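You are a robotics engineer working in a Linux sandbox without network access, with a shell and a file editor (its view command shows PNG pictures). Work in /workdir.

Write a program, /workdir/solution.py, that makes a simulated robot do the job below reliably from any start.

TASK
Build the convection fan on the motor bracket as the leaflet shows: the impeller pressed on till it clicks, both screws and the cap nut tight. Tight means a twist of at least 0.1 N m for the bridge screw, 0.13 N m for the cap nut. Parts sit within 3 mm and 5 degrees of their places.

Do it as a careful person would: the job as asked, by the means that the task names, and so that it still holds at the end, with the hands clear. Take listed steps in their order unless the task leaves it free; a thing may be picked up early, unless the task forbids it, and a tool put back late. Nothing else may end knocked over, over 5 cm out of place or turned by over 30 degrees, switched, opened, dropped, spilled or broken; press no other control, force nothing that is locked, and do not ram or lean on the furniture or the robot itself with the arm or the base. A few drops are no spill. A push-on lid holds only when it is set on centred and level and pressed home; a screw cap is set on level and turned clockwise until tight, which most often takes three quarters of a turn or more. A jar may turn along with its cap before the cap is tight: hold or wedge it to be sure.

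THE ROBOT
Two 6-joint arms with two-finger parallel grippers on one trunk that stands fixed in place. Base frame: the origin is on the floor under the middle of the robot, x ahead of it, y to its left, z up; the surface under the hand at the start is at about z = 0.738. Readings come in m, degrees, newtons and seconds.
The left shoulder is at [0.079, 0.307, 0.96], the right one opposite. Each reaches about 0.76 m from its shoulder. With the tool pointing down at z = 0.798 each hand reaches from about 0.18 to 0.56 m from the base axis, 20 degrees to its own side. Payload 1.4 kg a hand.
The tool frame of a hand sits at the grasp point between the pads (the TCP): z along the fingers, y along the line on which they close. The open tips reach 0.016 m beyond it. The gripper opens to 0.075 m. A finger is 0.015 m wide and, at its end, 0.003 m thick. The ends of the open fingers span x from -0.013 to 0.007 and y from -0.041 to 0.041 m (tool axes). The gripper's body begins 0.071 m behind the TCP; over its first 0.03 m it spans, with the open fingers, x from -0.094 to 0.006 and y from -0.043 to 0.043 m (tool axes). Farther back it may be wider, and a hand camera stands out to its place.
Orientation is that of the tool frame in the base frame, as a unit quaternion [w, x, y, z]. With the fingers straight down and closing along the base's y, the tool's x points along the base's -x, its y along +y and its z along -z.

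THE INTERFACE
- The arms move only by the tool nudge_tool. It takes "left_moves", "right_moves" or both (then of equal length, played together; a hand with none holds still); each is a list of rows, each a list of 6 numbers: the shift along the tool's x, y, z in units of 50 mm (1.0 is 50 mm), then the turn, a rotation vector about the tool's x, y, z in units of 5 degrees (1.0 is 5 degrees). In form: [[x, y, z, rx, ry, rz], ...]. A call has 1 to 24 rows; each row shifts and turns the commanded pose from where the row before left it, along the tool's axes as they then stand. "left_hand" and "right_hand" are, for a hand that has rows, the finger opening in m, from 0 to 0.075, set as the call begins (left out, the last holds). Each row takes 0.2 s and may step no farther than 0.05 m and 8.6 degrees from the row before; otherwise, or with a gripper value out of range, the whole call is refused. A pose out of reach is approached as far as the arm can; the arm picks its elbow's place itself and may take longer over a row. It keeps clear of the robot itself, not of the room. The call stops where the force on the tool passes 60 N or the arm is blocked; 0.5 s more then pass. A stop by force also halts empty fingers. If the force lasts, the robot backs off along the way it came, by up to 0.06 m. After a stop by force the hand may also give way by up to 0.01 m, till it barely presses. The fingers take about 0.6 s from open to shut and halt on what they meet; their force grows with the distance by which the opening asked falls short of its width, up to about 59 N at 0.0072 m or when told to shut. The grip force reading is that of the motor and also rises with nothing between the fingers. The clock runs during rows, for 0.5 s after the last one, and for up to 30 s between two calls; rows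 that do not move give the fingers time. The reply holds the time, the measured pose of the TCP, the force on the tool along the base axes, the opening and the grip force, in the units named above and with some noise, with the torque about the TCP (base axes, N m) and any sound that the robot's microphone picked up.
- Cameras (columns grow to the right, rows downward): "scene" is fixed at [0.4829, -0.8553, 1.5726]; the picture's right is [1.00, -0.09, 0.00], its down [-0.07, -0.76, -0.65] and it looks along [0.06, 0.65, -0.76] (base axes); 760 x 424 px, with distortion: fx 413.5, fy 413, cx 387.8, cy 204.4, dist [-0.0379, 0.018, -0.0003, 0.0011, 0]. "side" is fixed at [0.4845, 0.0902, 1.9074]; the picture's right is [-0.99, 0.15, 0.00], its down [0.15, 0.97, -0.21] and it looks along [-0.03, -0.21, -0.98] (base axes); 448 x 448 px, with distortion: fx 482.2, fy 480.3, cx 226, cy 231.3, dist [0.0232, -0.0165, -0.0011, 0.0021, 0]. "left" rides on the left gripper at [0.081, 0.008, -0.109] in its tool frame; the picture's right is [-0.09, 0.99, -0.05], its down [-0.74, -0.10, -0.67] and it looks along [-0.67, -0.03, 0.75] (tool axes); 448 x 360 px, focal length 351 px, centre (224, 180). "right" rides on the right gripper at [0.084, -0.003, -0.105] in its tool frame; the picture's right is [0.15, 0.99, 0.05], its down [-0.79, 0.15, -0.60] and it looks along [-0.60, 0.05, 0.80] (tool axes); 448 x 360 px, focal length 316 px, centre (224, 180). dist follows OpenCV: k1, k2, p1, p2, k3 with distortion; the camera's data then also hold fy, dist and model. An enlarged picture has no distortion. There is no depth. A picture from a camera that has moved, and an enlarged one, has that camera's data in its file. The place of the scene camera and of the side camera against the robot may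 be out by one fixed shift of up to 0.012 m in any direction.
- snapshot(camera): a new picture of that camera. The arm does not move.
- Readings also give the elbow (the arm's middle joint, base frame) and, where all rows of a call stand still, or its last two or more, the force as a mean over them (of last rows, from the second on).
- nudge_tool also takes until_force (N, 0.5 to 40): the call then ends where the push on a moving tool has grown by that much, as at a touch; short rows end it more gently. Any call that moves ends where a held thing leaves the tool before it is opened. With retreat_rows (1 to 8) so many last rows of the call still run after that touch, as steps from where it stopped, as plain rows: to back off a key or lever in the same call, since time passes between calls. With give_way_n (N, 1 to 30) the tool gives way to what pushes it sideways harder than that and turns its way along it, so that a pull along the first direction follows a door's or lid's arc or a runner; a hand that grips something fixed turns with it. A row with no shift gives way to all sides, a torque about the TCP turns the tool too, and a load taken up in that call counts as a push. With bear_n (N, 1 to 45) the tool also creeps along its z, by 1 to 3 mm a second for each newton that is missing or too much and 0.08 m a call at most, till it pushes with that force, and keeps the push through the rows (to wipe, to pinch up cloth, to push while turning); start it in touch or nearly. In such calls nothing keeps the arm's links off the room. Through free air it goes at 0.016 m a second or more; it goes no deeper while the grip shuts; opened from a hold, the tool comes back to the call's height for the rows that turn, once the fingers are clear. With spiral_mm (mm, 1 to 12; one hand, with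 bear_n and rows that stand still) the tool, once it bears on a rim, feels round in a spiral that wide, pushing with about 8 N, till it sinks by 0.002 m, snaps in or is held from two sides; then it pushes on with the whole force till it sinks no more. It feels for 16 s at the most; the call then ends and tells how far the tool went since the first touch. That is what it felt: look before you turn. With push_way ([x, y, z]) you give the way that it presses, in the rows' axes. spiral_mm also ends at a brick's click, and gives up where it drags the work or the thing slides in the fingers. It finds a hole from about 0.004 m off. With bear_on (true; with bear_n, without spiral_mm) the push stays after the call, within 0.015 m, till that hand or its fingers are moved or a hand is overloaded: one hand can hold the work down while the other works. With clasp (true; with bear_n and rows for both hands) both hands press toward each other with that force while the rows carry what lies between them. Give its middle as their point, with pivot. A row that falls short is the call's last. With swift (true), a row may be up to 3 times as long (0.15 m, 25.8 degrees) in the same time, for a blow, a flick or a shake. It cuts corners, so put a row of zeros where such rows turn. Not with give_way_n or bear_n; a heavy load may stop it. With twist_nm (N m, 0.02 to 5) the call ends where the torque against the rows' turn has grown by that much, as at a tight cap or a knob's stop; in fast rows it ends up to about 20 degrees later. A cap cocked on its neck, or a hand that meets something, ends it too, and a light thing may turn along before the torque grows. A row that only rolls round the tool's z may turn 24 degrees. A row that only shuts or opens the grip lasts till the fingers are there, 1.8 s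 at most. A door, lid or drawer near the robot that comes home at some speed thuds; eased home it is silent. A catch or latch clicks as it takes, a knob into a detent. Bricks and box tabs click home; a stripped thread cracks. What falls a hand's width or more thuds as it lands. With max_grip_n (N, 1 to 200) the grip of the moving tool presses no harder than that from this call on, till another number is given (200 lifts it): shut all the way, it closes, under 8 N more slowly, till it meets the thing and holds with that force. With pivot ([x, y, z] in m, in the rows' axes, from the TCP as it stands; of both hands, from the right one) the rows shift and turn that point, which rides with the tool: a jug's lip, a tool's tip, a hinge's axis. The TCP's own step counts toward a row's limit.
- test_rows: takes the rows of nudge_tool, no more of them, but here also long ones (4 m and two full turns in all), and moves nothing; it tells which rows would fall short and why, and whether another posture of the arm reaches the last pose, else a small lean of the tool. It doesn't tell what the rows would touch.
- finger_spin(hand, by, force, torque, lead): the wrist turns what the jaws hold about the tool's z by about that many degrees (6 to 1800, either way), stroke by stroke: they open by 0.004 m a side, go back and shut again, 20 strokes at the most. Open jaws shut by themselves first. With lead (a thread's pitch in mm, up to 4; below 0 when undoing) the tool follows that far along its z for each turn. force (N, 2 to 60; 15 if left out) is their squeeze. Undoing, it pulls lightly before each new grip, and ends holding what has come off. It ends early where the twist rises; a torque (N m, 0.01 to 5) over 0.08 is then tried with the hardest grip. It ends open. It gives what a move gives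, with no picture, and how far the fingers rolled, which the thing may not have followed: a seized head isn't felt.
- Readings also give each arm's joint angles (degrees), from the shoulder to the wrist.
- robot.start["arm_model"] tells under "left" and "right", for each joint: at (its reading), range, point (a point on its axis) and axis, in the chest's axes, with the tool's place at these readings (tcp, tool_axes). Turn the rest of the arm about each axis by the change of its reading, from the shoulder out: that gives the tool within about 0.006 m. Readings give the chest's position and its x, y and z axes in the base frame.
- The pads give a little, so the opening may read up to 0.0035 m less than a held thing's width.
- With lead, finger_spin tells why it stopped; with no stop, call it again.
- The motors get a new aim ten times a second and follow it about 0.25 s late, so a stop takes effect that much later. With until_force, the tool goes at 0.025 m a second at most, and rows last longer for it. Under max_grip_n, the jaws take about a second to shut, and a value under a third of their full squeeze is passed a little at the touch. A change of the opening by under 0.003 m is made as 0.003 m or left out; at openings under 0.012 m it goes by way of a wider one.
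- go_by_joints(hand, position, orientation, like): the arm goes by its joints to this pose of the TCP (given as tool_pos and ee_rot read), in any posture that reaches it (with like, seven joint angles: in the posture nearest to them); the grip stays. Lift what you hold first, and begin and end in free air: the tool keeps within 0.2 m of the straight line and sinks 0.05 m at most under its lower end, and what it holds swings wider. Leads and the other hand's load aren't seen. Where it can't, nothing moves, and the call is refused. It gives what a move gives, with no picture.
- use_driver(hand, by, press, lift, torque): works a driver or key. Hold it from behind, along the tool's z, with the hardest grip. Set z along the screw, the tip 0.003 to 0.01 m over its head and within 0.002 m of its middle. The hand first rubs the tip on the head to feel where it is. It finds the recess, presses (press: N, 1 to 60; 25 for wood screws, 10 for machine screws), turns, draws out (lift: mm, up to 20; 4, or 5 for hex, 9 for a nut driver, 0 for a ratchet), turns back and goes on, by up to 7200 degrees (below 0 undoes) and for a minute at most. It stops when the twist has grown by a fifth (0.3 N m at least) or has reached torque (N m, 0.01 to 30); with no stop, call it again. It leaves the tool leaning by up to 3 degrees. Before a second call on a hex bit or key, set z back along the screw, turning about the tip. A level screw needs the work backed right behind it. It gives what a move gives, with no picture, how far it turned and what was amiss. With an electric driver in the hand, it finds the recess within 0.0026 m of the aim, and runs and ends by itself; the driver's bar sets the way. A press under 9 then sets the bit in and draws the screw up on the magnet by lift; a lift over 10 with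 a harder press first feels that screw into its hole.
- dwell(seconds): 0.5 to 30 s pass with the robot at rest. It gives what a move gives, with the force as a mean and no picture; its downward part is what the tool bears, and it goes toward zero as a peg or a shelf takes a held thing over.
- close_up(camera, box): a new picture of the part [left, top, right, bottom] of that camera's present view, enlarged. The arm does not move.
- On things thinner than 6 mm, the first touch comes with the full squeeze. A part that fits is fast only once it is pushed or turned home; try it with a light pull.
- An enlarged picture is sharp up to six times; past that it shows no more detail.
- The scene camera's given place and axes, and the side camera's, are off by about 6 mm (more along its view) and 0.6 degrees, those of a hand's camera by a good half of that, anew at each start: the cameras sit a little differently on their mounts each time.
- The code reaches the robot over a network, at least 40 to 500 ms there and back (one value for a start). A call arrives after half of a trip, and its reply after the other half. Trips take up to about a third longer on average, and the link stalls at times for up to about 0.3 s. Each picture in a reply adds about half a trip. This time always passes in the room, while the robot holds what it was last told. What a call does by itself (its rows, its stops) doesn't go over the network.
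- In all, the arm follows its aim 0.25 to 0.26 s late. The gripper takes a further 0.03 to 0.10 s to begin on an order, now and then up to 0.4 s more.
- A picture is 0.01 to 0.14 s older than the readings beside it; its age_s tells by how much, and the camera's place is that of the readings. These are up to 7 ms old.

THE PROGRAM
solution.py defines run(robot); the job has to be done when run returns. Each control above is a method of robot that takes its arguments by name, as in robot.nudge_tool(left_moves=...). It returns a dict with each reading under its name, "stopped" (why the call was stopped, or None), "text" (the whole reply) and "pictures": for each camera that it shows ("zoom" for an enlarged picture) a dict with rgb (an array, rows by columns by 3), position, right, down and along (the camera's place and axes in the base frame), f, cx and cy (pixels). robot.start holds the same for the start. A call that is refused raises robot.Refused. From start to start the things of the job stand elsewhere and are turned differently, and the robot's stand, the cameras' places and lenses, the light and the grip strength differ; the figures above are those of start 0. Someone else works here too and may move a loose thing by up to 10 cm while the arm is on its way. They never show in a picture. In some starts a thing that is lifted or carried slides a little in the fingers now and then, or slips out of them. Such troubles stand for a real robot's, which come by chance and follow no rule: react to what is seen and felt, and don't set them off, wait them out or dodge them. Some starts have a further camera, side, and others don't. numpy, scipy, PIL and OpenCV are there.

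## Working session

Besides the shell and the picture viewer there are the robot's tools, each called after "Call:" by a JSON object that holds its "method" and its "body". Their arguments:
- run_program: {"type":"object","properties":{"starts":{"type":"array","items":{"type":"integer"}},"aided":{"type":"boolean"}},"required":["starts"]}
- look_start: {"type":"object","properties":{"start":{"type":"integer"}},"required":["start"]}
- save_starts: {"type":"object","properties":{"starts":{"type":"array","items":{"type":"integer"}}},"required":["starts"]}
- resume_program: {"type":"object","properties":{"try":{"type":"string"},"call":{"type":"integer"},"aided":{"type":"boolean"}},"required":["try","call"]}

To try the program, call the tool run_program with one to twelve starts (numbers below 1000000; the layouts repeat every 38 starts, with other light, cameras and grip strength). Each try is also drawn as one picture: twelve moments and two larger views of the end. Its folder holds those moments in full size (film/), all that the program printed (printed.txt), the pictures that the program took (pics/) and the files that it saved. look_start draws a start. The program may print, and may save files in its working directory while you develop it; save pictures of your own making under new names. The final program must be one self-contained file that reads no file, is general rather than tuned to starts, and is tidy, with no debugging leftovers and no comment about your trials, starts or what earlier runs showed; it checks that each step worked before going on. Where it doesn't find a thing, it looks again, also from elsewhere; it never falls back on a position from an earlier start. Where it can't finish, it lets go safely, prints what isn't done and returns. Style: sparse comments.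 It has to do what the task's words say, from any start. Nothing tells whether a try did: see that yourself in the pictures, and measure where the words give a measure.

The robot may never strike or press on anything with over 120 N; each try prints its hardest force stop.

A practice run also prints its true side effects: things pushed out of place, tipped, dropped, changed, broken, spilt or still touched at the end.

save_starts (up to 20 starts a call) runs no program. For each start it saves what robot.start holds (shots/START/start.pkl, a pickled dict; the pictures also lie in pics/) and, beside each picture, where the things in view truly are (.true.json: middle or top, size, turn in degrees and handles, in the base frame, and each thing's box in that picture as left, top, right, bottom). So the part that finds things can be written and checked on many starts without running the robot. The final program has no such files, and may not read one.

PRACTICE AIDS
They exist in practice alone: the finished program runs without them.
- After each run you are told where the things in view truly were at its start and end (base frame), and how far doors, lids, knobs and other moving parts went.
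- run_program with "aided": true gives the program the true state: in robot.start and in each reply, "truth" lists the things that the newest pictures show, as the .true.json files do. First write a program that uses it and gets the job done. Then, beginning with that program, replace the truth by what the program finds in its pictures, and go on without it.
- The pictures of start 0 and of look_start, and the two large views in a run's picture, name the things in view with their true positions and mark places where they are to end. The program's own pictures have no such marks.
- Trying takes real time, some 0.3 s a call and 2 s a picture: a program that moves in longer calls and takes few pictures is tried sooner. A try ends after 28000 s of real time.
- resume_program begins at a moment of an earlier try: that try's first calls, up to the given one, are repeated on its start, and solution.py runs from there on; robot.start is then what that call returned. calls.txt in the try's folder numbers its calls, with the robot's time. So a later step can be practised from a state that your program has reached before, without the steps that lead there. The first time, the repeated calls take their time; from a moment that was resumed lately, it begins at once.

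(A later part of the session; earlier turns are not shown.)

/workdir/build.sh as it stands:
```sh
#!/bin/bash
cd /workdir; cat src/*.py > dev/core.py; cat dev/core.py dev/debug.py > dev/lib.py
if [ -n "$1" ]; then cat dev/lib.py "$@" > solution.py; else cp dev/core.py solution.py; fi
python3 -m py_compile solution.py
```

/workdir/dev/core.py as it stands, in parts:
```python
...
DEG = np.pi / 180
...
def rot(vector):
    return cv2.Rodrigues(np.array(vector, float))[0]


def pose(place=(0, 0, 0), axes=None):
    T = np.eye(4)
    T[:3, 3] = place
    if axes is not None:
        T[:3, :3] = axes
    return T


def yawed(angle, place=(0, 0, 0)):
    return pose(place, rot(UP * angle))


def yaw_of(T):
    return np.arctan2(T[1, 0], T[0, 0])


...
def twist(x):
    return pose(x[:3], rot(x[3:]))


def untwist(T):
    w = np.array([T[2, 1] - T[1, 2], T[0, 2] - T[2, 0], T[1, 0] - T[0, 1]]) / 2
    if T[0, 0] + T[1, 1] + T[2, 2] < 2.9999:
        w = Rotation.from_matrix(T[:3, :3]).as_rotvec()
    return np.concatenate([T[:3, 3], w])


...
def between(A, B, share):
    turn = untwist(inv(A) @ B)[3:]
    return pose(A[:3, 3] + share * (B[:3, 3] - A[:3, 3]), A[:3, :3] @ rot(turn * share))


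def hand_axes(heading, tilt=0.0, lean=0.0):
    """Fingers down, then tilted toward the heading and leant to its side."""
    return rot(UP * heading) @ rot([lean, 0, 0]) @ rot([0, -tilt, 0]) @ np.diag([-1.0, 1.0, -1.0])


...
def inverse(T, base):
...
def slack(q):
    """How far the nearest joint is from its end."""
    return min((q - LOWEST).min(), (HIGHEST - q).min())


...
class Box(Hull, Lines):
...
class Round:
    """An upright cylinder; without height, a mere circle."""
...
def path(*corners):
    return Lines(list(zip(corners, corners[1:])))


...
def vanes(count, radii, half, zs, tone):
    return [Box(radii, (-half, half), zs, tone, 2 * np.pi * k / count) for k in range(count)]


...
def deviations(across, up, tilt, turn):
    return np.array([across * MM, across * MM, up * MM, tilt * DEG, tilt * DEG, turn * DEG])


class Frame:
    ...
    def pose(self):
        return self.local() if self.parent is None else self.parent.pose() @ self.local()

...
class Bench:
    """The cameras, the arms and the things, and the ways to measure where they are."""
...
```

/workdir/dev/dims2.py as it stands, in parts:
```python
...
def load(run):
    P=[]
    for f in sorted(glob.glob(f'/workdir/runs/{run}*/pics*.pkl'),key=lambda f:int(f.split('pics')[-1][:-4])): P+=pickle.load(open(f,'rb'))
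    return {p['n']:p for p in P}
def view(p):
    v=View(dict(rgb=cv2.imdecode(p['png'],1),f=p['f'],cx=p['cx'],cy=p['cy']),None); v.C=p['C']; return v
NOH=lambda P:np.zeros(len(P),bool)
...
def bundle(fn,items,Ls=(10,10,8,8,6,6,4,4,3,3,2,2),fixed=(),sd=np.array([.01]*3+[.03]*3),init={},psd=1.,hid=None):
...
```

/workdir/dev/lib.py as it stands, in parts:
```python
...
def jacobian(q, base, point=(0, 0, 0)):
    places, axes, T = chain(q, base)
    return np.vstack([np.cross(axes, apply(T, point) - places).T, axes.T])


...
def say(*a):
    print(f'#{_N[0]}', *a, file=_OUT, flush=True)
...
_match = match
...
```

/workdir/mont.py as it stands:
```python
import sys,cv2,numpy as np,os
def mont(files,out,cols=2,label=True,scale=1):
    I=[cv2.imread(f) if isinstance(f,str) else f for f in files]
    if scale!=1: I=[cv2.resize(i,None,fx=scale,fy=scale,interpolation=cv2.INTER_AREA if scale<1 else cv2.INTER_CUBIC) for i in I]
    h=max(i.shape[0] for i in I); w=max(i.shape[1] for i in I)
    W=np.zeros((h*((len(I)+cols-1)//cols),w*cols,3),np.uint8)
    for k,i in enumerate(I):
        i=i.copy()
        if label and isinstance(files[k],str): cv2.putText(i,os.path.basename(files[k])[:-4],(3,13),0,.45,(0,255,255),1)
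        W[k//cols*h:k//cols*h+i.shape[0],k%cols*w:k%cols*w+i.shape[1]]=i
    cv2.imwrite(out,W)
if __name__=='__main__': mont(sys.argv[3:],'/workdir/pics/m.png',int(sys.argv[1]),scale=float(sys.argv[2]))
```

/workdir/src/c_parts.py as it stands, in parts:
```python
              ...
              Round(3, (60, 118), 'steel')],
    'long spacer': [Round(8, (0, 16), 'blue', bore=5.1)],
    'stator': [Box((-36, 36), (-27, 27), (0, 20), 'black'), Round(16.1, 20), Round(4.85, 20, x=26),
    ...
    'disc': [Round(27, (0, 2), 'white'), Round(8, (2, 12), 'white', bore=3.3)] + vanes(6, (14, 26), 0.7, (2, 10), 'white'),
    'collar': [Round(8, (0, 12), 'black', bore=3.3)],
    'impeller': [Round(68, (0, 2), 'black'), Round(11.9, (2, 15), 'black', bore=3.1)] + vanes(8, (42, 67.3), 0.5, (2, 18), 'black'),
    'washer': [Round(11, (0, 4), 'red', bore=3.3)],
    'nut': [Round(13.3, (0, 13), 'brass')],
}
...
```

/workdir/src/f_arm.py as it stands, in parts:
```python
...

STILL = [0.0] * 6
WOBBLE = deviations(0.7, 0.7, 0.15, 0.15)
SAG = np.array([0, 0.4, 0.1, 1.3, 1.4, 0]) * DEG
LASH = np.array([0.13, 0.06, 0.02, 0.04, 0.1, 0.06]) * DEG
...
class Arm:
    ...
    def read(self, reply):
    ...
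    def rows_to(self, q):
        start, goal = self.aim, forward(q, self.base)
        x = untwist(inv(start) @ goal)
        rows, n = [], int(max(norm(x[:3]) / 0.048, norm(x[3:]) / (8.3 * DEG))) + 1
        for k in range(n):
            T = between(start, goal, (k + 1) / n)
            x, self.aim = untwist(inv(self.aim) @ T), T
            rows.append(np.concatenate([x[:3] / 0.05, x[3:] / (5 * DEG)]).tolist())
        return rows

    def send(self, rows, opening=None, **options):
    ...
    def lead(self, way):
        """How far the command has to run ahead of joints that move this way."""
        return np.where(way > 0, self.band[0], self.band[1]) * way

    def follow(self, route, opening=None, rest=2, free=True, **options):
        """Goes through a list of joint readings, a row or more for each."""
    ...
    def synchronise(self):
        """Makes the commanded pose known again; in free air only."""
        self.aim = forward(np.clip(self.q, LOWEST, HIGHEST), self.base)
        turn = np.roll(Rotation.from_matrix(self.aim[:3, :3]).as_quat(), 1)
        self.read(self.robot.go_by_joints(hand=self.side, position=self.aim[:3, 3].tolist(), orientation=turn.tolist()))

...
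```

View /workdir/pics/m.png

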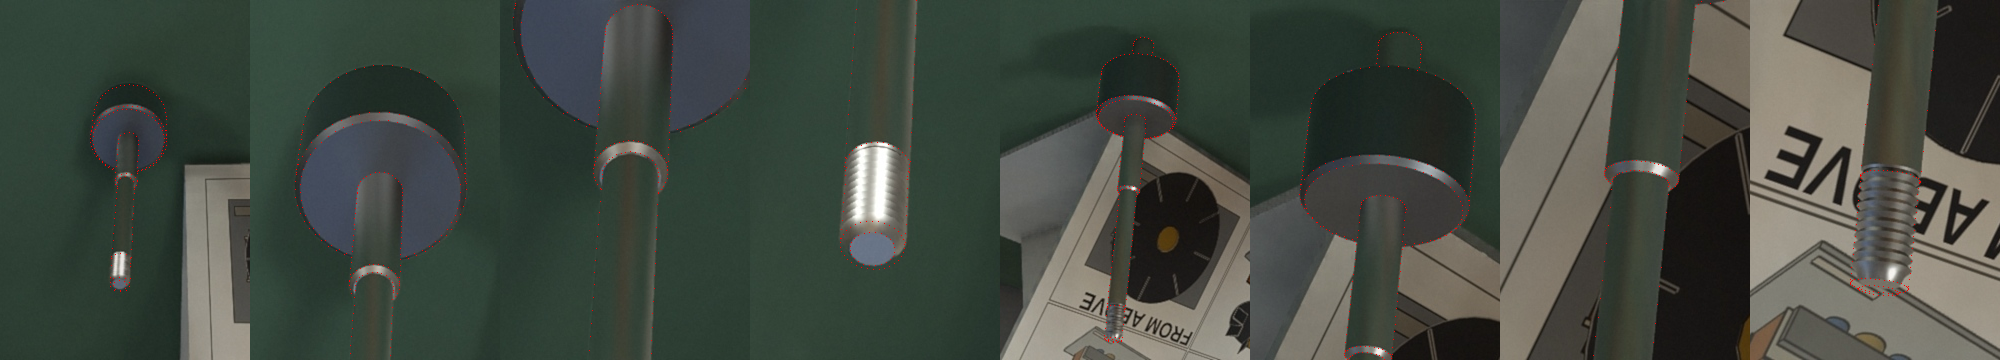

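```bash
cd /workdir && cat > /tmp/r.py <<'E'
import sys; sys.path.insert(0,'/workdir/dev')
from dims2 import *
P=load('015')
out=[]
def go(fn,ns,fixed,turns=(0,),pre=np.eye(4),Ls=(12,12,10,10,8,8,6,6,4,4,3,3,2,2)):
    items=[]
    for n in ns:
        v=view(P[n]); T=inv(P[n]['C'])@P[n]['tag'][1]@pre
        f=lib._match(v,fn(),T,np.diag(deviations(3,1,.5,4)**2),NOH,turns); print(f.score, untwist(inv(T)@f.T)*[1e3,1e3,1e3,57,57,57])
        items.append((v,f.T))
    par,Ts,ims=bundle(fn,items,Ls=Ls,fixed=fixed,psd=.5,sd=np.array([.003]*3+[.005,.005,.05])); out.extend(ims)
def disc(R=27,t=2,rh=8,h=12,b=3.3,v0=14,v1=26,vt=.7,vh=10):
    return [Round(R,(0,t)),Round(rh,(t,h),bore=b)]+vanes(6,(v0,v1),vt,(t,vh),None)
go(disc,[17],('R',),np.arange(12)*5*DEG)
def collar(R=8,h=12,b=3.3): return [Round(R,(0,h),bore=b)]
go(collar,[22],('R',))
def nut(R=13.5,h=13):
    c=[(R*np.cos(a),R*np.sin(a)) for a in np.arange(13)*30*DEG]
    return [Round(R*.96,(0,h)),path(*[(x,y,h) for x,y in c]),path(*[(x,y,0) for x,y in c])]
go(nut,[35,37],('R',),np.arange(6)*5*DEG)
for n in (30,32,25,27): out.append(view(P[n]).rgb[...,::-1])
mont(out,'/workdir/pics/m.png',4)
E
python3 /tmp/r.py
```

```text
0.67522997 [-2.35 -0.02 -0.51  0.23  0.5   0.2 ]
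disc t=-0.14(0.29), rh=7.96(0.01), h=10.15(0.29), b=3.22(0.01), v0=13.95(0.01), v1=25.81(0.02), vt=0.64(0.00), vh=9.22(0.29) score 0.73
0.9476494 [ 3.32  0.47 -1.46 -0.19 -0.58 -2.53]
collar h=12.27(0.10), b=3.32(0.01) score 0.90
0.7731411 [ 0.68  1.95 -0.69 -0.9  -0.08 29.34]
0.45042902 [-1.18  3.05  0.59  0.09 -0.04  2.99]
nut h=11.90(0.01) score 0.61
```

View /workdir/pics/m.png

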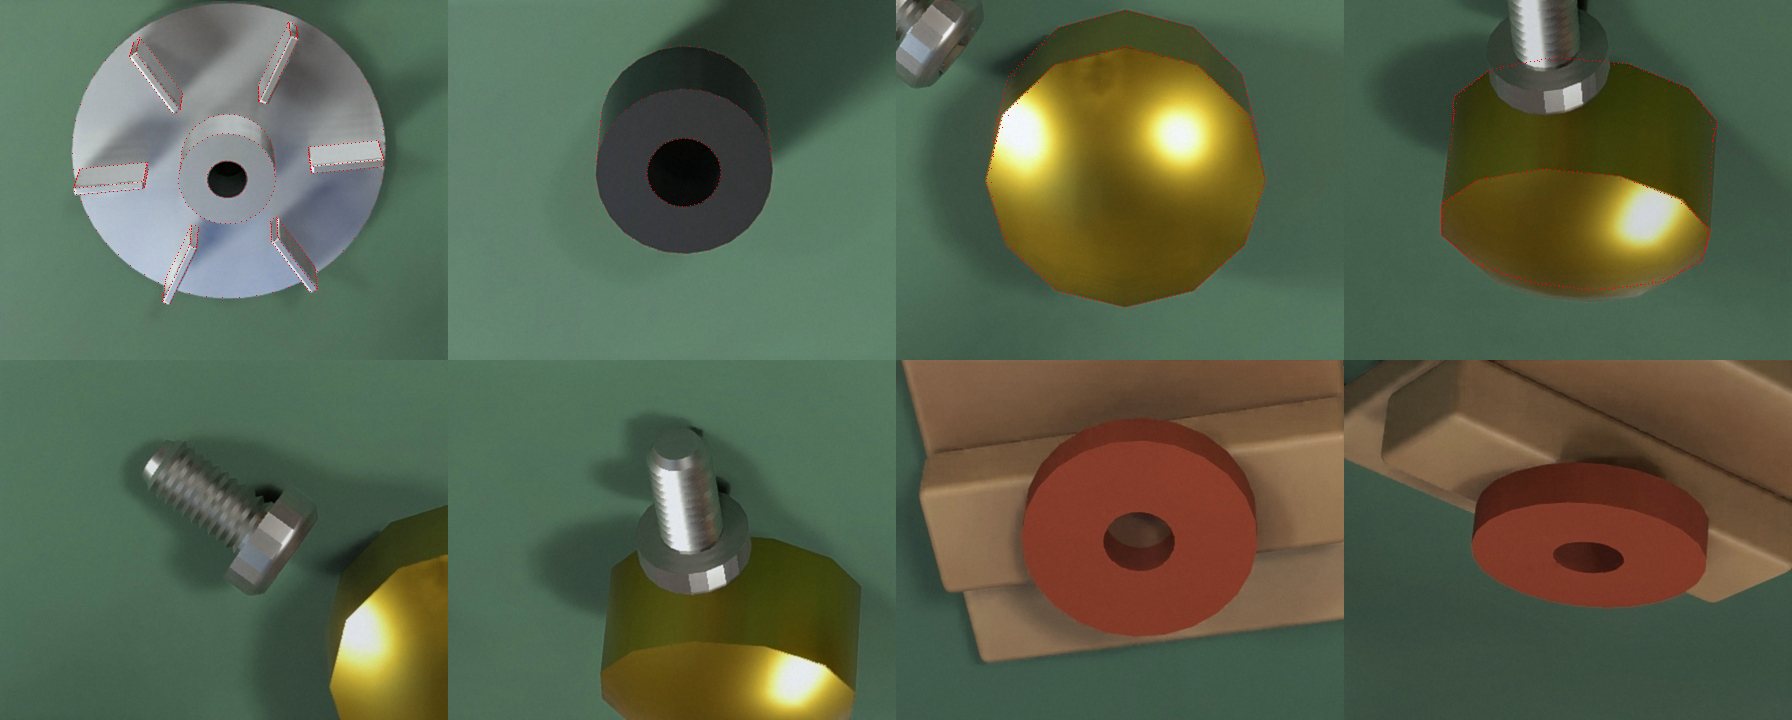

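```bash
cd /workdir && cat > /tmp/r.py <<'E'
import sys; sys.path.insert(0,'/workdir/dev')
from dims2 import *
P=load('015')
out=[]
def screw(r=2.9,rt=2,zt=1.2,z1=12,R=5.5,z2=15,R2=4.3,top=16):
    return [Round(r,(zt,z1)),Round(rt,0),Round(R,(z1,z2)),Round(R2,top)]
items=[]
for n in (30,32):
    v=view(P[n]); best=None
    for a in np.arange(36)*10*DEG:
        W=pose(P[n]['tag'][1][:3,3])@yawed(a)@pose([0,0,.0043],rot([0,76*DEG,0]))@pose([0,0,-.008])
        T=inv(P[n]['C'])@W
        M=np.kron(np.eye(2),W[:3,:3].T)
        f=lib._match(v,screw(),T,M@np.diag(deviations(3,1,1,5)**2)@M.T,NOH)
        if f and (best is None or f.score>best[0].score): best=(f,a,W)
    print(best[0].score,best[1]/DEG,yaw_of(P[n]['tag'][1])/DEG); items.append((v,best[0].T))
par,Ts,ims=bundle(screw,items,Ls=(12,12,10,10,8,8,6,6,4,4,3,3,2,2),fixed=('R',),psd=.5,sd=np.array([.003]*3+[.03,.03,.001])); out+=ims
for n,T in zip((30,32),Ts): W=P[n]['C']@T; print(W[:3,3]-P[n]['tag'][1][:3,3],np.arccos(W[2,2])/DEG,(W[2,3]-P[n]['level'])*1000)
def rest(l=19,w=6,z0=-8,b=19,R=11,h=4):
    return [Round(R,(0,h),bore=3.3),Box((-l,l),(-w,w),(z0,0)),Box((-l,l),(-b,b),(-12,z0))]
items=[]
for n in (25,27):
    v=view(P[n]); T=inv(P[n]['C'])@P[n]['tag'][1]
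    f=lib._match(v,rest(),T,np.diag(deviations(3,1,.5,4)**2),NOH,np.arange(36)*5*DEG); print(f.score, untwist(inv(T)@f.T)*[1e3,1e3,1e3,57,57,57]); items.append((v,f.T))
par,Ts,ims=bundle(rest,items,Ls=(24,24,20,20,16,16,12,12,10,10,8,8,6,6,4,4,3,3),fixed=('R',),psd=1,sd=np.array([.003]*3+[.005,.005,.1])); out+=ims
for n in (12,14): out.append(view(P[n]).rgb[...,::-1])
mont(out,'/workdir/pics/m.png',3)
E
python3 /tmp/r.py
```

```text
0.5634278 80.0 -9.0
0.6322882 80.0 -9.0
screw r=3.05(0.01), rt=2.05(0.01), zt=1.58(0.01), z1=12.23(0.03), z2=15.38(0.03), R2=3.93(0.50), top=16.42(0.04) score 0.56
[-0.   -0.01 -0.  ] 76.14776068864376 -1.7034474169046465
[-0. -0.  0.] 76.16008109902403 0.5829993631515373
0.5706153 [ 1.85  0.57 -1.09 -0.12 -0.31 74.87]
0.636388 [ 1.97  0.78 -0.25 -0.18 -0.15 37.26]
rest l=19.67(0.03), w=5.90(0.05), z0=-7.99(0.05), b=21.69(0.05), h=4.05(0.02) score 0.62
```

View /workdir/pics/m.png

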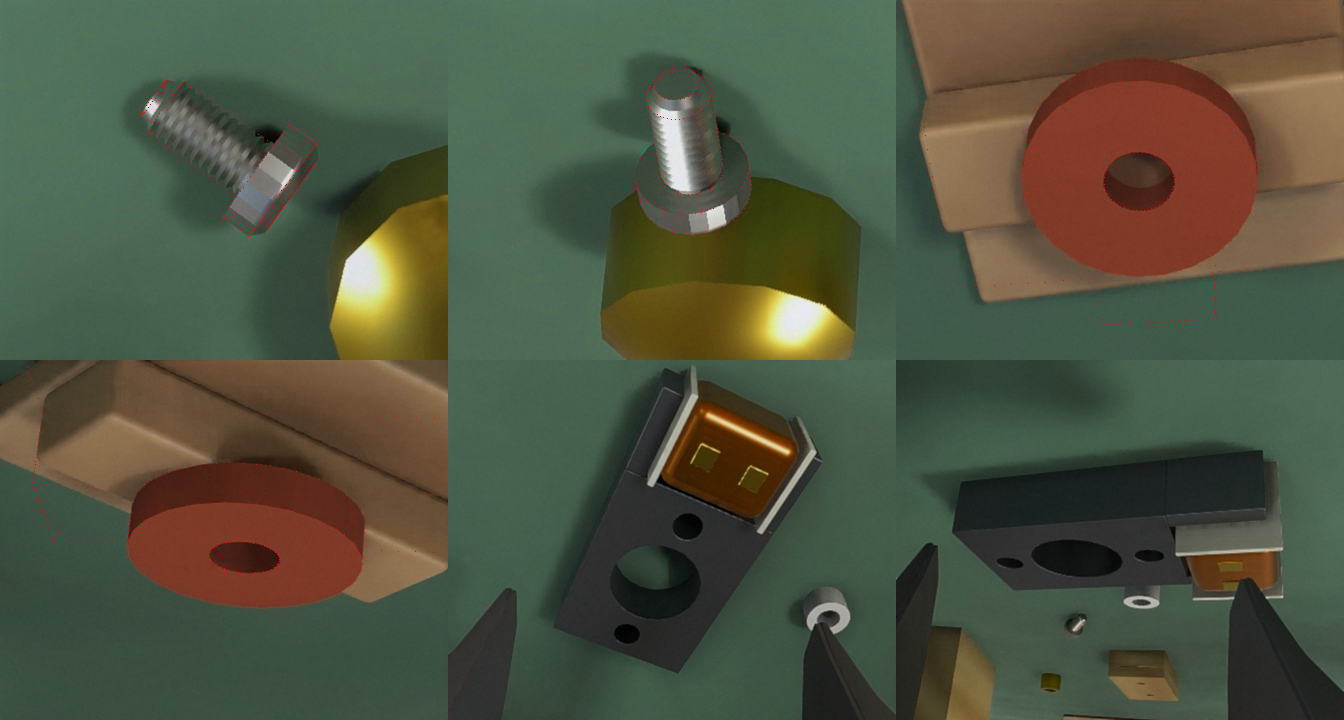

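```bash
cd /workdir && python3 - <<'E'
import re
s=open('src/c_parts.py').read()
a=s.index("    'rotor'"); b=s.index("    'long spacer'")
s=s[:a]+"""    'rotor': [Round(4, (0.7, 16), 'steel'), Round(15, (15.9, 34), 'steel'), Round(14, 35), Round(4, (35, 64.2), 'steel'),
              Round(3, (65, 107.4), 'steel'), Round(2.9, (107.2, 117.2), 'steel'), Round(2, 118.7)],
"""+s[b:]
a=s.index("    'screw'"); b=s.index("    'collar'")
s=s[:a]+"""    'screw': [Round(2.9, (1.5, 12.2), 'steel'), Round(2, 0), Round(5.5, (12.2, 15.4), 'steel'), Round(4, 16.4)],
    'disc': [Round(27, (0, 1.5), 'white'), Round(8, (1.5, 12), 'white', bore=3.25)] + vanes(6, (14, 25.9), 0.62, (1.5, 11), 'white'),
"""+s[b:]
s=s.replace("Round(13.3, (0, 13), 'brass')","Round(13.2, (0, 12), 'brass')")
open('src/c_parts.py','w').write(s)
s=open('src/f_arm.py').read()
s=s.replace("""            T = between(start, goal, (k + 1) / n)
            x, self.aim = untwist(inv(self.aim) @ T), T
            rows.append(np.concatenate([x[:3] / 0.05, x[3:] / (5 * DEG)]).tolist())
""","""            row = (untwist(inv(self.aim) @ between(start, goal, (k + 1) / n)) / ROW).round(3)
            self.aim = self.aim @ twist(row * ROW)
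            rows.append(row.tolist())
""").replace("STILL = [0.0] * 6\n","STILL = [0.0] * 6\nROW = np.repeat([0.05, 5 * DEG], 3)\n")
open('src/f_arm.py','w').write(s)
E
cat > dev/e9.py <<'E'
def main(robot):
    B=Bench(robot); L,R=B.arms; rng=np.random.default_rng(1); D=[]
    for A in B.arms: A.synchronise()
    for A,O in((R,L),(L,R)):
        O.go(pose([.26,-.52*O.mirror,.98],hand_axes(-.8*O.mirror,10*DEG)),.04)
        Q=[]
        while len(Q)<(14 if A is R else 7):
            r=rng.uniform(.25,.6); b=-A.mirror*rng.uniform(-.4,.5) if A is R else rng.uniform(.5,.7)
            T=pose(A.base*[1,1,0]+[r*np.cos(b),r*np.sin(b),rng.uniform(.9,.95)],hand_axes(b+rng.uniform(-1.2,1.2),rng.uniform(-10,35)*DEG))
            q=inverse(T,A.base)
            if slack(q)>6*DEG: Q.append(q)
        def probe(q,tag):
            A.follow([A.q+(q-A.q)*s for s in np.linspace(0,1,int(abs(q-A.q).max()/(7*DEG))+2)[1:]])
            w=rng.choice([-1.,1.],6)
            for k,way in enumerate((w,-w,-w,-w)):
                c=q+A.lead(way)+(k>1)*rng.normal(0,.15*DEG,6)
                rows=A.rows_to(c-way*1.2*DEG-2*A.lead(way))+[STILL]
                for s in ((1.2,.8,.4,.15,0) if k<3 else (1.2,0)): rows+=A.rows_to(c-way*s*DEG)
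                A.send(rows+[STILL]*2); lead=inverse(A.aim,A.base)-A.q
                D.append((A.side,tag,k,q,way,lead,A.force,A.reply[A.side+'_wrist_torque'])); say(A.side,tag,k,way,lead/DEG)
        for i,q in enumerate(Q): probe(q,i)
        probe(Q[0],0); A.synchronise(); probe(Q[0],0)
    _pk.dump(D,open('fr.pkl','wb'))
E
./build.sh dev/e9.py
```

```text
(no output)
```

Call:
{"method": "run_program", "body": {"starts": [0,3,5], "aided": true}}

```text
start 0: the program ran to its end; ended at 344 s after 132 calls; force stops 0; side effects: none; picture: runs/016_start0/film.png
truly, at the start (base frame, m): motor bracket middle [0.546, -0.127, 0.767], turned -72.0 degrees; long spacer middle [0.493, 0.082, 0.746], turned 104.0 degrees; short spacer middle [0.377, -0.242, 0.744], turned 11.0 degrees; long spacer middle [0.523, -0.279, 0.746], turned 89.0 degrees; short spacer middle [0.457, 0.065, 0.744], turned 1.0 degrees; motor rotor middle [0.639, -0.097, 0.797], turned -1.0 degrees; motor stator middle [0.523, 0.006, 0.752], turned -168.0 degrees; thrust bush middle [0.438, 0.032, 0.743], turned -1.0 degrees; bearing bridge middle [0.414, -0.326, 0.742], turned 54.0 degrees; cooling disc middle [0.605, -0.359, 0.744], turned -142.0 degrees; shaft collar middle [0.535, -0.328, 0.744], turned 39.0 degrees; fiber washer middle [0.421, 0.094, 0.753], turned 72.0 degrees; bridge screw middle [0.383, 0.206, 0.742], turned 58.0 degrees; bridge screw middle [0.438, 0.132, 0.742], turned 173.0 degrees; fan impeller middle [0.612, -0.513, 0.747], turned -79.0 degrees; cap nut middle [0.406, -0.173, 0.746], turned 96.0 degrees
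truly, at the end (base frame, m): motor bracket middle [0.546, -0.127, 0.767], turned -72.0 degrees; long spacer middle [0.493, 0.082, 0.746], turned 104.0 degrees; short spacer middle [0.377, -0.242, 0.744], turned 11.0 degrees; long spacer middle [0.523, -0.279, 0.746], turned 89.0 degrees; short spacer middle [0.457, 0.065, 0.744], turned 1.0 degrees; motor rotor middle [0.639, -0.097, 0.797], turned -1.0 degrees; motor stator middle [0.523, 0.006, 0.752], turned -168.0 degrees; thrust bush middle [0.438, 0.032, 0.743], turned -1.0 degrees; bearing bridge middle [0.414, -0.326, 0.742], turned 54.0 degrees; cooling disc middle [0.605, -0.359, 0.744], turned -142.0 degrees; shaft collar middle [0.535, -0.328, 0.744], turned 39.0 degrees; fiber washer middle [0.421, 0.094, 0.753], turned 72.0 degrees; bridge screw middle [0.383, 0.206, 0.742], turned 58.0 degrees; bridge screw middle [0.438, 0.132, 0.742], turned 173.0 degrees; fan impeller middle [0.612, -0.513, 0.747], turned -79.0 degrees; cap nut middle [0.406, -0.173, 0.746], turned 96.0 degrees

start 3: the program ran to its end; ended at 345 s after 132 calls; force stops 0; side effects: none; picture: runs/016_start3/film.png
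truly, at the start (base frame, m): motor bracket middle [0.495, -0.157, 0.765], turned 21.0 degrees; long spacer middle [0.339, -0.292, 0.744], turned -108.0 degrees; short spacer middle [0.603, 0.25, 0.742], turned -43.0 degrees; long spacer middle [0.443, -0.32, 0.744], turned 149.0 degrees; short spacer middle [0.348, -0.115, 0.742], turned -149.0 degrees; motor rotor middle [0.564, -0.338, 0.796], turned 142.0 degrees; motor stator middle [0.456, 0.006, 0.751], turned 174.0 degrees; thrust bush middle [0.471, 0.074, 0.742], turned 174.0 degrees; bearing bridge middle [0.324, -0.208, 0.741], turned -29.0 degrees; cooling disc middle [0.321, -0.35, 0.742], turned -53.0 degrees; shaft collar middle [0.248, -0.306, 0.742], turned 117.0 degrees; fiber washer middle [0.497, -0.311, 0.75], turned 84.0 degrees; bridge screw middle [0.296, -0.114, 0.74], turned -9.0 degrees; bridge screw middle [0.522, 0.117, 0.74], turned 119.0 degrees; fan impeller middle [0.466, -0.486, 0.745], turned -53.0 degrees; cap nut middle [0.301, -0.087, 0.745], turned 114.0 degrees
truly, at the end (base frame, m): motor bracket middle [0.495, -0.157, 0.765], turned 21.0 degrees; long spacer middle [0.339, -0.292, 0.744], turned -108.0 degrees; short spacer middle [0.603, 0.25, 0.742], turned -43.0 degrees; long spacer middle [0.443, -0.32, 0.744], turned 149.0 degrees; short spacer middle [0.348, -0.115, 0.742], turned -149.0 degrees; motor rotor middle [0.564, -0.338, 0.796], turned 142.0 degrees; motor stator middle [0.456, 0.006, 0.751], turned 174.0 degrees; thrust bush middle [0.471, 0.074, 0.742], turned 174.0 degrees; bearing bridge middle [0.324, -0.208, 0.741], turned -29.0 degrees; cooling disc middle [0.321, -0.35, 0.742], turned -53.0 degrees; shaft collar middle [0.248, -0.306, 0.742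], turned 117.0 degrees; fiber washer middle [0.497, -0.311, 0.75], turned 84.0 degrees; bridge screw middle [0.296, -0.114, 0.74], turned -9.0 degrees; bridge screw middle [0.522, 0.117, 0.74], turned 119.0 degrees; fan impeller middle [0.466, -0.486, 0.745], turned -53.0 degrees; cap nut middle [0.301, -0.087, 0.745], turned 114.0 degrees

start 5: the program ran to its end; ended at 328 s after 132 calls; force stops 0; side effects: none; picture: runs/016_start5/film.png
truly, at the start (base frame, m): motor bracket middle [0.524, -0.02, 0.769], turned 173.0 degrees; long spacer middle [0.329, -0.099, 0.748], turned 17.0 degrees; short spacer middle [0.455, 0.245, 0.746], turned 118.0 degrees; long spacer middle [0.382, 0.024, 0.748], turned 166.0 degrees; short spacer middle [0.56, -0.202, 0.746], turned 73.0 degrees; motor rotor middle [0.316, 0.03, 0.8], turned -81.0 degrees; motor stator middle [0.454, 0.412, 0.755], turned -13.0 degrees; thrust bush middle [0.49, 0.216, 0.745], turned -61.0 degrees; bearing bridge middle [0.383, -0.191, 0.745], turned 10.0 degrees; cooling disc middle [0.378, -0.078, 0.746], turned -90.0 degrees; shaft collar middle [0.385, -0.151, 0.746], turned -99.0 degrees; fiber washer middle [0.367, -0.326, 0.754], turned -105.0 degrees; bridge screw middle [0.468, 0.128, 0.744], turned 74.0 degrees; bridge screw middle [0.505, 0.288, 0.744], turned 56.0 degrees; fan impeller middle [0.553, -0.325, 0.749], turned 155.0 degrees; cap nut middle [0.473, -0.167, 0.749], turned -172.0 degrees
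truly, at the end (base frame, m): motor bracket middle [0.524, -0.02, 0.769], turned 173.0 degrees; long spacer middle [0.329, -0.099, 0.748], turned 17.0 degrees; short spacer middle [0.455, 0.245, 0.746], turned 118.0 degrees; long spacer middle [0.382, 0.024, 0.748], turned 166.0 degrees; short spacer middle [0.56, -0.202, 0.746], turned 73.0 degrees; motor rotor middle [0.316, 0.03, 0.8], turned -81.0 degrees; motor stator middle [0.454, 0.412, 0.755], turned -13.0 degrees; thrust bush middle [0.49, 0.216, 0.745], turned -61.0 degrees; bearing bridge middle [0.383, -0.191, 0.745], turned 10.0 degrees; cooling disc middle [0.378, -0.078, 0.746], turned -90.0 degrees; shaft collar middle [0.385, -0.151, 0.746], turned -99.0 degrees; fiber washer middle [0.367, -0.326, 0.754], turned -105.0 degrees; bridge screw middle [0.468, 0.128, 0.744], turned 74.0 degrees; bridge screw middle [0.505, 0.288, 0.744], turned 56.0 degrees; fan impeller middle [0.553, -0.325, 0.749], turned 155.0 degrees; cap nut middle [0.473, -0.167, 0.749], turned -172.0 degrees
```

```bash
cd /workdir && grep -E "(right|left) [01] |REPLY|real" runs/016_start3/log.txt | cut -c1-130; cat > /tmp/f.py <<'E'
import sys; sys.path.insert(0,'/workdir/dev')
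from lib import *
import pickle
for s in (0,3,5):
    D=pickle.load(open(f'/workdir/runs/016_start{s}/fr.pkl','rb'))
    for side in ('right','left'):
        d=[x for x in D if x[0]==side]; L=np.array([x[5] for x in d]).reshape(-1,4,6)/DEG; W=np.array([x[4] for x in d]).reshape(-1,4,6); Q=np.array([x[3] for x in d])[::4]
        band=(L[:,0]-L[:,1])/2*W[:,0]; bias=(L[:,0]+L[:,1])/2
        print(s,side,'band',band.mean(0),band.std(0),'bias',bias.mean(0),bias.std(0))
        print('    repeat',((L[:,2]-L[:,1])*W[:,1]).std(0).round(3)*10,'x0.1  fast',((L[:,3]-L[:,1])*W[:,1]).mean(0),((L[:,3]-L[:,1])*W[:,1]).std(0))
E
python3 /tmp/f.py
```

```text
#5 right 0 0 [-1.  1.  1. -1.  1. -1.] [-0.37  1.58  0.58 -0.49  0.88 -0.85]
#6 right 0 1 [ 1. -1. -1.  1. -1.  1.] [ 0.41 -2.14 -0.69  0.33 -0.94  0.58]
#7 right 0 2 [ 1. -1. -1.  1. -1.  1.] [ 0.35 -1.56 -0.88  0.56 -0.7   0.54]
#8 right 0 3 [ 1. -1. -1.  1. -1.  1.] [ 0.41 -1.83 -0.75  0.46 -0.78  0.68]
#10 right 1 0 [-1. -1. -1.  1.  1. -1.] [-0.6  -1.61 -0.75  0.55  0.58 -0.9 ]
#11 right 1 1 [ 1.  1.  1. -1. -1.  1.] [ 0.51  1.36  0.7  -0.69 -0.63  0.55]
#12 right 1 2 [ 1.  1.  1. -1. -1.  1.] [ 0.51  1.36  0.53 -0.47 -0.77  0.51]
#13 right 1 3 [ 1.  1.  1. -1. -1.  1.] [ 0.51  1.3   0.79 -0.66 -0.84  0.83]
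#76 right 0 0 [-1.  1.  1.  1.  1.  1.] [-0.25  1.66  0.07  1.01  0.73  0.97]
#77 right 0 1 [ 1. -1. -1. -1. -1. -1.] [ 0.6  -1.53 -1.6  -0.21 -0.85 -0.41]
#78 right 0 2 [ 1. -1. -1. -1. -1. -1.] [ 0.52 -1.51 -1.48 -0.37 -0.92 -0.65]
#79 right 0 3 [ 1. -1. -1. -1. -1. -1.] [ 0.6  -1.5  -1.76 -0.27 -0.79 -0.64]
#82 right 0 0 [ 1. -1.  1. -1. -1. -1.] [ 0.49 -1.74  0.66 -0.71 -0.73 -0.74]
#83 right 0 1 [-1.  1. -1.  1.  1.  1.] [-0.49  1.04 -0.6   0.32  0.7   0.75]
#84 right 0 2 [-1.  1. -1.  1.  1.  1.] [-0.55  1.23 -0.71  0.26  0.57  0.75]
#85 right 0 3 [-1.  1. -1.  1.  1.  1.] [-0.66  1.36 -0.96  0.64  0.53  0.5 ]
#88 left 0 0 [ 1.  1. -1. -1.  1.  1.] [ 0.49  1.15 -1.2  -0.83  0.82  0.7 ]
#89 left 0 1 [-1. -1.  1.  1. -1. -1.] [-0.54 -1.64  0.88  0.92 -0.83 -0.73]
#90 left 0 2 [-1. -1.  1.  1. -1. -1.] [-0.41 -1.26  0.33  1.3  -0.75 -0.91]
#91 left 0 3 [-1. -1.  1.  1. -1. -1.] [-0.26 -1.21  0.59  1.06 -0.63 -0.75]
#93 left 1 0 [-1. -1. -1. -1. -1. -1.] [-0.36 -1.01 -0.98 -0.99 -0.93 -0.39]
#94 left 1 1 [1. 1. 1. 1. 1. 1.] [0.13 1.06 0.62 0.85 0.59 0.4 ]
#95 left 1 2 [1. 1. 1. 1. 1. 1.] [0.47 0.72 0.54 0.4  0.71 0.53]
#96 left 1 3 [1. 1. 1. 1. 1. 1.] [0.35 1.06 0.58 0.71 0.67 0.51]
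#123 left 0 0 [-1.  1.  1. -1. -1.  1.] [-0.37  1.46  0.51 -0.79 -0.55  0.68]
#124 left 0 1 [ 1. -1. -1.  1.  1. -1.] [ 0.24 -1.35 -1.09  0.48  0.55 -0.78]
#125 left 0 2 [ 1. -1. -1.  1.  1. -1.] [ 0.4  -1.3  -1.35  0.83  0.63 -0.98]
#126 left 0 3 [ 1. -1. -1.  1.  1. -1.] [ 0.33 -0.92 -1.53  1.03  0.76 -0.9 ]
#129 left 0 0 [-1. -1. -1.  1.  1.  1.] [-0.33 -1.52 -1.19  0.81  0.84  0.8 ]
#130 left 0 1 [ 1.  1.  1. -1. -1. -1.] [ 0.36  1.09  0.78 -1.2  -0.78 -0.67]
#131 left 0 2 [ 1.  1.  1. -1. -1. -1.] [ 0.32  1.34  0.55 -0.72 -0.98 -0.72]
#132 left 0 3 [ 1.  1.  1. -1. -1. -1.] [ 0.32  1.02  1.08 -1.23 -0.92 -0.63]
#132 real 173.69434332847595 cpu 0.872543388
0 right band [0.38 1.36 0.88 0.81 0.78 0.69] [0.06 0.37 0.18 0.11 0.11 0.08] bias [ 0.01 -0.09 -0.27 -0.02 -0.04  0.01] [0.07 0.14 0.19 0.14 0.12 0.1 ]
    repeat [1.48 1.73 3.54 2.21 1.63 1.85] x0.1  fast [-0.09 -0.09  0.06 -0.04 -0.03  0.  ] [0.14 0.31 0.39 0.28 0.16 0.17]
0 left band [0.48 1.28 0.84 0.73 0.78 0.87] [0.06 0.26 0.19 0.09 0.1  0.03] bias [-0.02 -0.02 -0.39 -0.05 -0.07 -0.02] [0.06 0.17 0.24 0.15 0.1  0.1 ]
    repeat [1.27 1.5  2.87 1.62 1.65 1.57] x0.1  fast [-0.11 -0.12  0.13  0.02  0.02  0.09] [0.22 0.2  0.23 0.34 0.18 0.2 ]
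3 right band [0.45 1.42 0.94 0.7  0.8  0.71] [0.06 0.3  0.19 0.15 0.09 0.09] bias [ 0.04 -0.12 -0.31  0.06 -0.07  0.03] [0.08 0.21 0.33 0.21 0.09 0.12]
    repeat [0.87 1.88 1.61 1.84 1.49 1.77] x0.1  fast [ 0.01 -0.09  0.03  0.07  0.01  0.11] [0.12 0.26 0.35 0.24 0.17 0.15]
3 left band [0.37 1.29 0.85 0.8  0.74 0.65] [0.09 0.25 0.14 0.12 0.09 0.11] bias [-0.06 -0.05 -0.38  0.03 -0.04 -0.02] [0.06 0.11 0.22 0.19 0.11 0.06]
    repeat [1.35 2.04 2.14 2.89 0.95 1.14] x0.1  fast [-0.02 -0.22 -0.02 -0.01  0.01  0.04] [0.17 0.24 0.38 0.34 0.18 0.11]
5 right band [0.46 1.37 0.9  0.87 0.7  0.77] [0.05 0.33 0.13 0.14 0.08 0.07] bias [-0.03 -0.3  -0.25  0.09 -0.13  0.07] [0.08 0.15 0.33 0.24 0.12 0.11]
    repeat [1.3  1.81 2.15 1.64 1.88 1.61] x0.1  fast [-0.06 -0.06 -0.13  0.01  0.02  0.01] [0.18 0.28 0.35 0.25 0.15 0.14]
5 left band [0.36 1.31 0.79 0.81 0.68 0.62] [0.04 0.23 0.12 0.15 0.1  0.09] bias [-0.07 -0.15 -0.31  0.08 -0.05 -0.06] [0.08 0.12 0.21 0.16 0.11 0.08]
    repeat [0.73 1.99 3.01 2.67 0.47 2.22] x0.1  fast [-0.04  0.04  0.01  0.04 -0.01 -0.02] [0.15 0.26 0.58 0.36 0.11 0.13]
```

```bash
cd /workdir && cat > /tmp/f.py <<'E'
import sys; sys.path.insert(0,'/workdir/dev')
from lib import *
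import pickle
K=np.array([80,80,80,10,10,10.])
X=[];Y=[]
for s in (0,3,5):
    D=pickle.load(open(f'/workdir/runs/016_start{s}/fr.pkl','rb'))
    L=np.array([x[5] for x in D]).reshape(-1,4,6)/DEG
    F=np.array([-jacobian(x[3],np.zeros(3)).T@np.r_[x[6],x[7]]/K for x in D]).reshape(-1,4,6)/DEG
    print('overall slope',[round(np.polyfit(L[:,0,j]-L[:,1,j],F[:,0,j]-F[:,1,j],1)[0],2) for j in range(6)])
    X+=[L[:,2]-L[:,1],L[:,3]-L[:,2]];Y+=[F[:,2]-F[:,1],F[:,3]-F[:,2]]
    if s==3: print((L-F).mean(1))
X=np.vstack(X);Y=np.vstack(Y)
for j in range(6): p=np.polyfit(X[:,j],Y[:,j],1); print(j,p,X[:,j].std(),Y[:,j].std(),(Y[:,j]-np.polyval(p,X[:,j])).std())
C=pickle.load(open('/workdir/runs/016_start3/log.pkl','rb'))[0]
print(C[6][3]['text']); print(C[6][2])
E
python3 /tmp/f.py
```

```text
overall slope [np.float64(0.12), np.float64(0.04), np.float64(0.38), np.float64(0.41), np.float64(-0.02), np.float64(0.13)]
overall slope [np.float64(0.15), np.float64(0.05), np.float64(0.36), np.float64(0.29), np.float64(0.02), np.float64(0.17)]
[[ 0.16 -0.82 -0.39 -0.36 -0.29  0.15]
 [ 0.22  0.49  0.22 -0.49 -0.36  0.21]
 [-0.31 -1.63  0.05 -4.14 -0.34 -0.48]
 [-0.12  0.38  0.47 -0.05 -0.5  -0.25]
 [ 0.31  0.44  0.02  1.32 -0.39 -0.04]
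 [ 0.15  0.52  0.17  0.31 -0.08  0.22]
 [ 0.24  0.58  0.12  0.56  0.43  0.38]
 [-0.18 -0.38 -0.11 -0.98 -0.4  -0.37]
 [-0.24 -0.26 -0.85 -0.18  0.2   0.26]
 [-0.31 -0.54 -0.12 -1.49 -0.52  0.26]
 [ 0.2  -0.56 -0.17 -1.03  0.79  0.46]
 [ 0.03  0.39 -0.54  0.76 -0.69  0.72]
 [-0.14  0.95 -0.73  0.27  0.38  0.29]
 [-0.02  0.52 -0.66  1.14 -0.49 -0.24]
 [ 0.39 -0.59 -1.16 -0.32 -0.47 -0.25]
 [-0.28  0.7   0.03  2.61  0.01  0.59]
 [-0.15 -0.76 -0.09 -0.98 -0.27 -0.4 ]
 [ 0.12  0.39  0.17  0.44  0.36  0.21]
 [ 0.08 -0.29 -0.57  0.18  0.39 -0.4 ]
 [-0.19  0.67 -0.46  1.15 -0.58 -0.06]
 [ 0.01 -0.56 -0.78 -0.33  0.53 -0.39]
 [-0.21  0.96 -0.81  2.71  0.32  0.5 ]
 [-0.21 -0.59 -0.94 -0.36  0.25  0.26]
 [ 0.11 -0.4  -0.77  0.46  0.37 -0.36]
 [ 0.11  0.4   0.28 -0.35 -0.32 -0.26]]
overall slope [np.float64(0.13), np.float64(0.04), np.float64(0.39), np.float64(0.31), np.float64(0.02), np.float64(0.17)]
0 [-0.03  0.01] 0.14880340063112266 0.07212278841882702 0.07202367251037395
1 [0.04 0.  ] 0.23510832223382624 0.08324669197216115 0.0826893922541361
2 [-0.04 -0.  ] 0.32673439870592147 0.1174792778151949 0.11670604773572299
3 [ 0.9  -0.02] 0.2632496355639495 0.7090953606051056 0.6679857122139324
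4 [-0.11 -0.02] 0.158546979579344 0.277366515789156 0.2768337323444869
5 [ 0.02 -0.01] 0.18726028665679692 0.2064655386495362 0.20644116088586428
t: 17.5
left_tool_pos: [0.2606, 0.5224, 0.9768]
left_ee_rot: [0.086, -0.391, 0.916, 0.035]
left_contact_force: [-1.3, -1.9, -1.3]
left_mean force: [-1.23, -1.33, -0.93]
left_wrist_torque: [-0.02, 0.0, -0.02]
left_grip_width: 0.0749
left_grasp_force: 0.1
left_joint angles: [-48.0, 5.7, 0.0, 98.4, 65.3, 89.5, -1.7]
left_elbow: [0.0909, 0.334, 1.223]
right_tool_pos: [0.4472, -0.4887, 0.9084]
right_ee_rot: [0.034, -0.308, 0.951, 0.007]
right_contact_force: [0.5, -0.5, -1.9]
right_mean force: [0.44, -0.37, -1.03]
right_wrist_torque: [-0.05, 0.01, 0.01]
right_grip_width: 0.0749
right_grasp_force: 0.2
right_joint angles: [-22.2, 40.4, 0.0, 65.6, 71.6, 86.9, -58.0]
right_elbow: [0.237, -0.3721, 1.1609]
right joints allow a turn about the tool's z of: [180.0, -60.0]
chest position: [0.0001, 0.0, 0.96]
chest axes: [[1.0, 0.0, 0.0], [0.0, 1.0, 0.0], [0.0, 0.0, 1.0]]
{'right_moves': [[0.264, -0.056, 0.419, -0.234, 0.472, -0.027], [0.246, -0.064, 0.428, -0.233, 0.472, -0.026], [0.0, 0.0, 0.0, 0.0, 0.0, 0.0], [-0.249, -0.003, -0.617, 0.486, -0.596, 0.03], [-0.084, 0.037, -0.084, 0.021, -0.112, -0.003], [-0.083, 0.039, -0.084, 0.019, -0.112, -0.005], [-0.053, 0.026, -0.052, 0.011, -0.07, -0.002], [-0.031, 0.015, -0.031, 0.006, -0.042, -0.002], [0.0, 0.0, 0.0, 0.0, 0.0, 0.0], [0.0, 0.0, 0.0, 0.0, 0.0, 0.0]]}
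```

```bash
cd /workdir && cat > /tmp/f.py <<'E'
import sys; sys.path.insert(0,'/workdir/dev')
from lib import *
import pickle
X=[];Y=[];W=[]
for s in (0,3,5):
    D=pickle.load(open(f'/workdir/runs/016_start{s}/fr.pkl','rb'))
    L=np.array([x[5] for x in D]).reshape(-1,4,6)/DEG; w=np.array([x[4] for x in D]).reshape(-1,4,6)
    C=np.array([jacobian(x[3],np.zeros(3))@x[5]*np.repeat([1e3,57.3],3) for x in D]).reshape(-1,4,6)
    X+=[L[:,2]-L[:,1]];Y+=[C[:,2]-C[:,1]];W+=[w[:,1]]
    b=(C[:,0]+C[:,1:].mean(1))/2
    print('drift',b[14]-b[15],b[0]-b[15],b[23]-b[24],b[16]-b[24])
X=np.vstack(X);Y=np.vstack(Y);W=np.vstack(W)
print(np.corrcoef(X.T)); print(np.corrcoef((X*W).T)); print(Y.std(0),(X*W).mean(0)); print(np.percentile(abs(X),[25,50,75,90],axis=0))
E
python3 /tmp/f.py
```

```text
drift [ 0.85 -0.76 -0.67 -0.1   0.31 -0.01] [ 0.95 -0.28  0.63 -0.15  0.07  0.  ] [ 0.25  0.72 -1.67 -0.3   0.32 -0.12] [-1.69  0.1  -1.38 -0.17  0.28  0.05]
drift [ 1.22  1.21  0.74  0.06  0.13 -0.03] [-0.31  0.16 -0.63 -0.02  0.22  0.14] [ 0.64 -0.18 -1.09 -0.22  0.09  0.1 ] [-0.42 -0.31 -0.15 -0.2   0.11  0.12]
drift [ 0.55 -0.1   3.16  0.14 -0.1  -0.04] [-0.84 -0.22  2.71  0.17 -0.   -0.24] [ 0.32 -0.38 -1.31 -0.09  0.14  0.11] [-0.52  0.12 -0.89 -0.19  0.06  0.1 ]
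[[ 1.    0.05 -0.16  0.02  0.65  0.36]
 [ 0.05  1.   -0.57  0.53  0.17  0.06]
 [-0.16 -0.57  1.   -0.7  -0.26 -0.12]
 [ 0.02  0.53 -0.7   1.    0.21 -0.04]
 [ 0.65  0.17 -0.26  0.21  1.    0.19]
 [ 0.36  0.06 -0.12 -0.04  0.19  1.  ]]
[[ 1.    0.02  0.22  0.01  0.39  0.1 ]
 [ 0.02  1.    0.06 -0.15  0.11  0.03]
 [ 0.22  0.06  1.    0.05  0.25 -0.11]
 [ 0.01 -0.15  0.05  1.    0.14  0.05]
 [ 0.39  0.11  0.25  0.14  1.    0.06]
 [ 0.1   0.03 -0.11  0.05  0.06  1.  ]]
[0.82 0.66 1.12 0.15 0.24 0.16] [ 0.02 -0.01 -0.03 -0.05 -0.01 -0.  ]
[[0.05 0.05 0.09 0.09 0.04 0.06]
 [0.08 0.11 0.17 0.17 0.09 0.14]
 [0.13 0.21 0.27 0.23 0.18 0.22]
 [0.19 0.34 0.48 0.37 0.27 0.29]]
```

```bash
cd /workdir && cat > dev/e9.py <<'E'
def main(robot):
    B=Bench(robot); L,A=B.arms; A.synchronise()
    A.go(pose([.44,-.3,.93],hand_axes(0,10*DEG)),.04)
    way=np.array([1,-1,1,-1,1,1.]); c=A.q+A.lead(way)+way*1.5*DEG
    def go(tag,rows):
        q=A.q.copy(); A.send(rows); lead=inverse(A.aim,A.base)-A.q
        say(tag,(A.q-q)*way/DEG,lead*way/DEG,jacobian(A.q,A.base)@lead*np.repeat([1e3,57.3],3))
    go('first',A.rows_to(c)+[STILL]*2)
    for k in range(5): go('still',[STILL])
    for k in range(2): go('still24',[STILL]*24)
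    for k in range(10): c=c+way*.5*DEG; go('step.5',A.rows_to(c))
    for k in range(8): c=c+way*.5*DEG; go('step.5+still',A.rows_to(c)+[STILL]*8)
    for k in range(6):
        rows=[]
        for i in range(12): c=c+way*.04*DEG; rows+=A.rows_to(c)
        go('12x.04',rows)
    for k in range(16): c=c+way*.04*DEG; go('step.04',A.rows_to(c))
    for k in range(6): go('tiny',[[.001*(-1)**k]*6])
E
./build.sh dev/e9.py
```

```text
(no output)
```

Call:
{"method": "run_program", "body": {"starts": [5], "aided": true}}

```text
start 5: the program ran to its end; ended at 86 s after 56 calls; force stops 0; side effects: none; picture: runs/017_start5/film.png
truly, at the start (base frame, m): motor bracket middle [0.524, -0.02, 0.769], turned 173.0 degrees; long spacer middle [0.329, -0.099, 0.748], turned 17.0 degrees; short spacer middle [0.455, 0.245, 0.746], turned 118.0 degrees; long spacer middle [0.382, 0.024, 0.748], turned 166.0 degrees; short spacer middle [0.56, -0.202, 0.746], turned 73.0 degrees; motor rotor middle [0.316, 0.03, 0.8], turned -81.0 degrees; motor stator middle [0.454, 0.412, 0.755], turned -13.0 degrees; thrust bush middle [0.49, 0.216, 0.745], turned -61.0 degrees; bearing bridge middle [0.383, -0.191, 0.745], turned 10.0 degrees; cooling disc middle [0.378, -0.078, 0.746], turned -90.0 degrees; shaft collar middle [0.385, -0.151, 0.746], turned -99.0 degrees; fiber washer middle [0.367, -0.326, 0.754], turned -105.0 degrees; bridge screw middle [0.468, 0.128, 0.744], turned 74.0 degrees; bridge screw middle [0.505, 0.288, 0.744], turned 56.0 degrees; fan impeller middle [0.553, -0.325, 0.749], turned 155.0 degrees; cap nut middle [0.473, -0.167, 0.749], turned -172.0 degrees
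truly, at the end (base frame, m): motor bracket middle [0.524, -0.02, 0.769], turned 173.0 degrees; long spacer middle [0.329, -0.099, 0.748], turned 17.0 degrees; short spacer middle [0.455, 0.245, 0.746], turned 118.0 degrees; long spacer middle [0.382, 0.024, 0.748], turned 166.0 degrees; short spacer middle [0.56, -0.202, 0.746], turned 73.0 degrees; motor rotor middle [0.316, 0.03, 0.8], turned -81.0 degrees; motor stator middle [0.454, 0.412, 0.755], turned -13.0 degrees; thrust bush middle [0.49, 0.216, 0.745], turned -61.0 degrees; bearing bridge middle [0.383, -0.191, 0.745], turned 10.0 degrees; cooling disc middle [0.378, -0.078, 0.746], turned -90.0 degrees; shaft collar middle [0.385, -0.151, 0.746], turned -99.0 degrees; fiber washer middle [0.367, -0.326, 0.754], turned -105.0 degrees; bridge screw middle [0.468, 0.128, 0.744], turned 74.0 degrees; bridge screw middle [0.505, 0.288, 0.744], turned 56.0 degrees; fan impeller middle [0.553, -0.325, 0.749], turned 155.0 degrees; cap nut middle [0.473, -0.167, 0.749], turned -172.0 degrees
```

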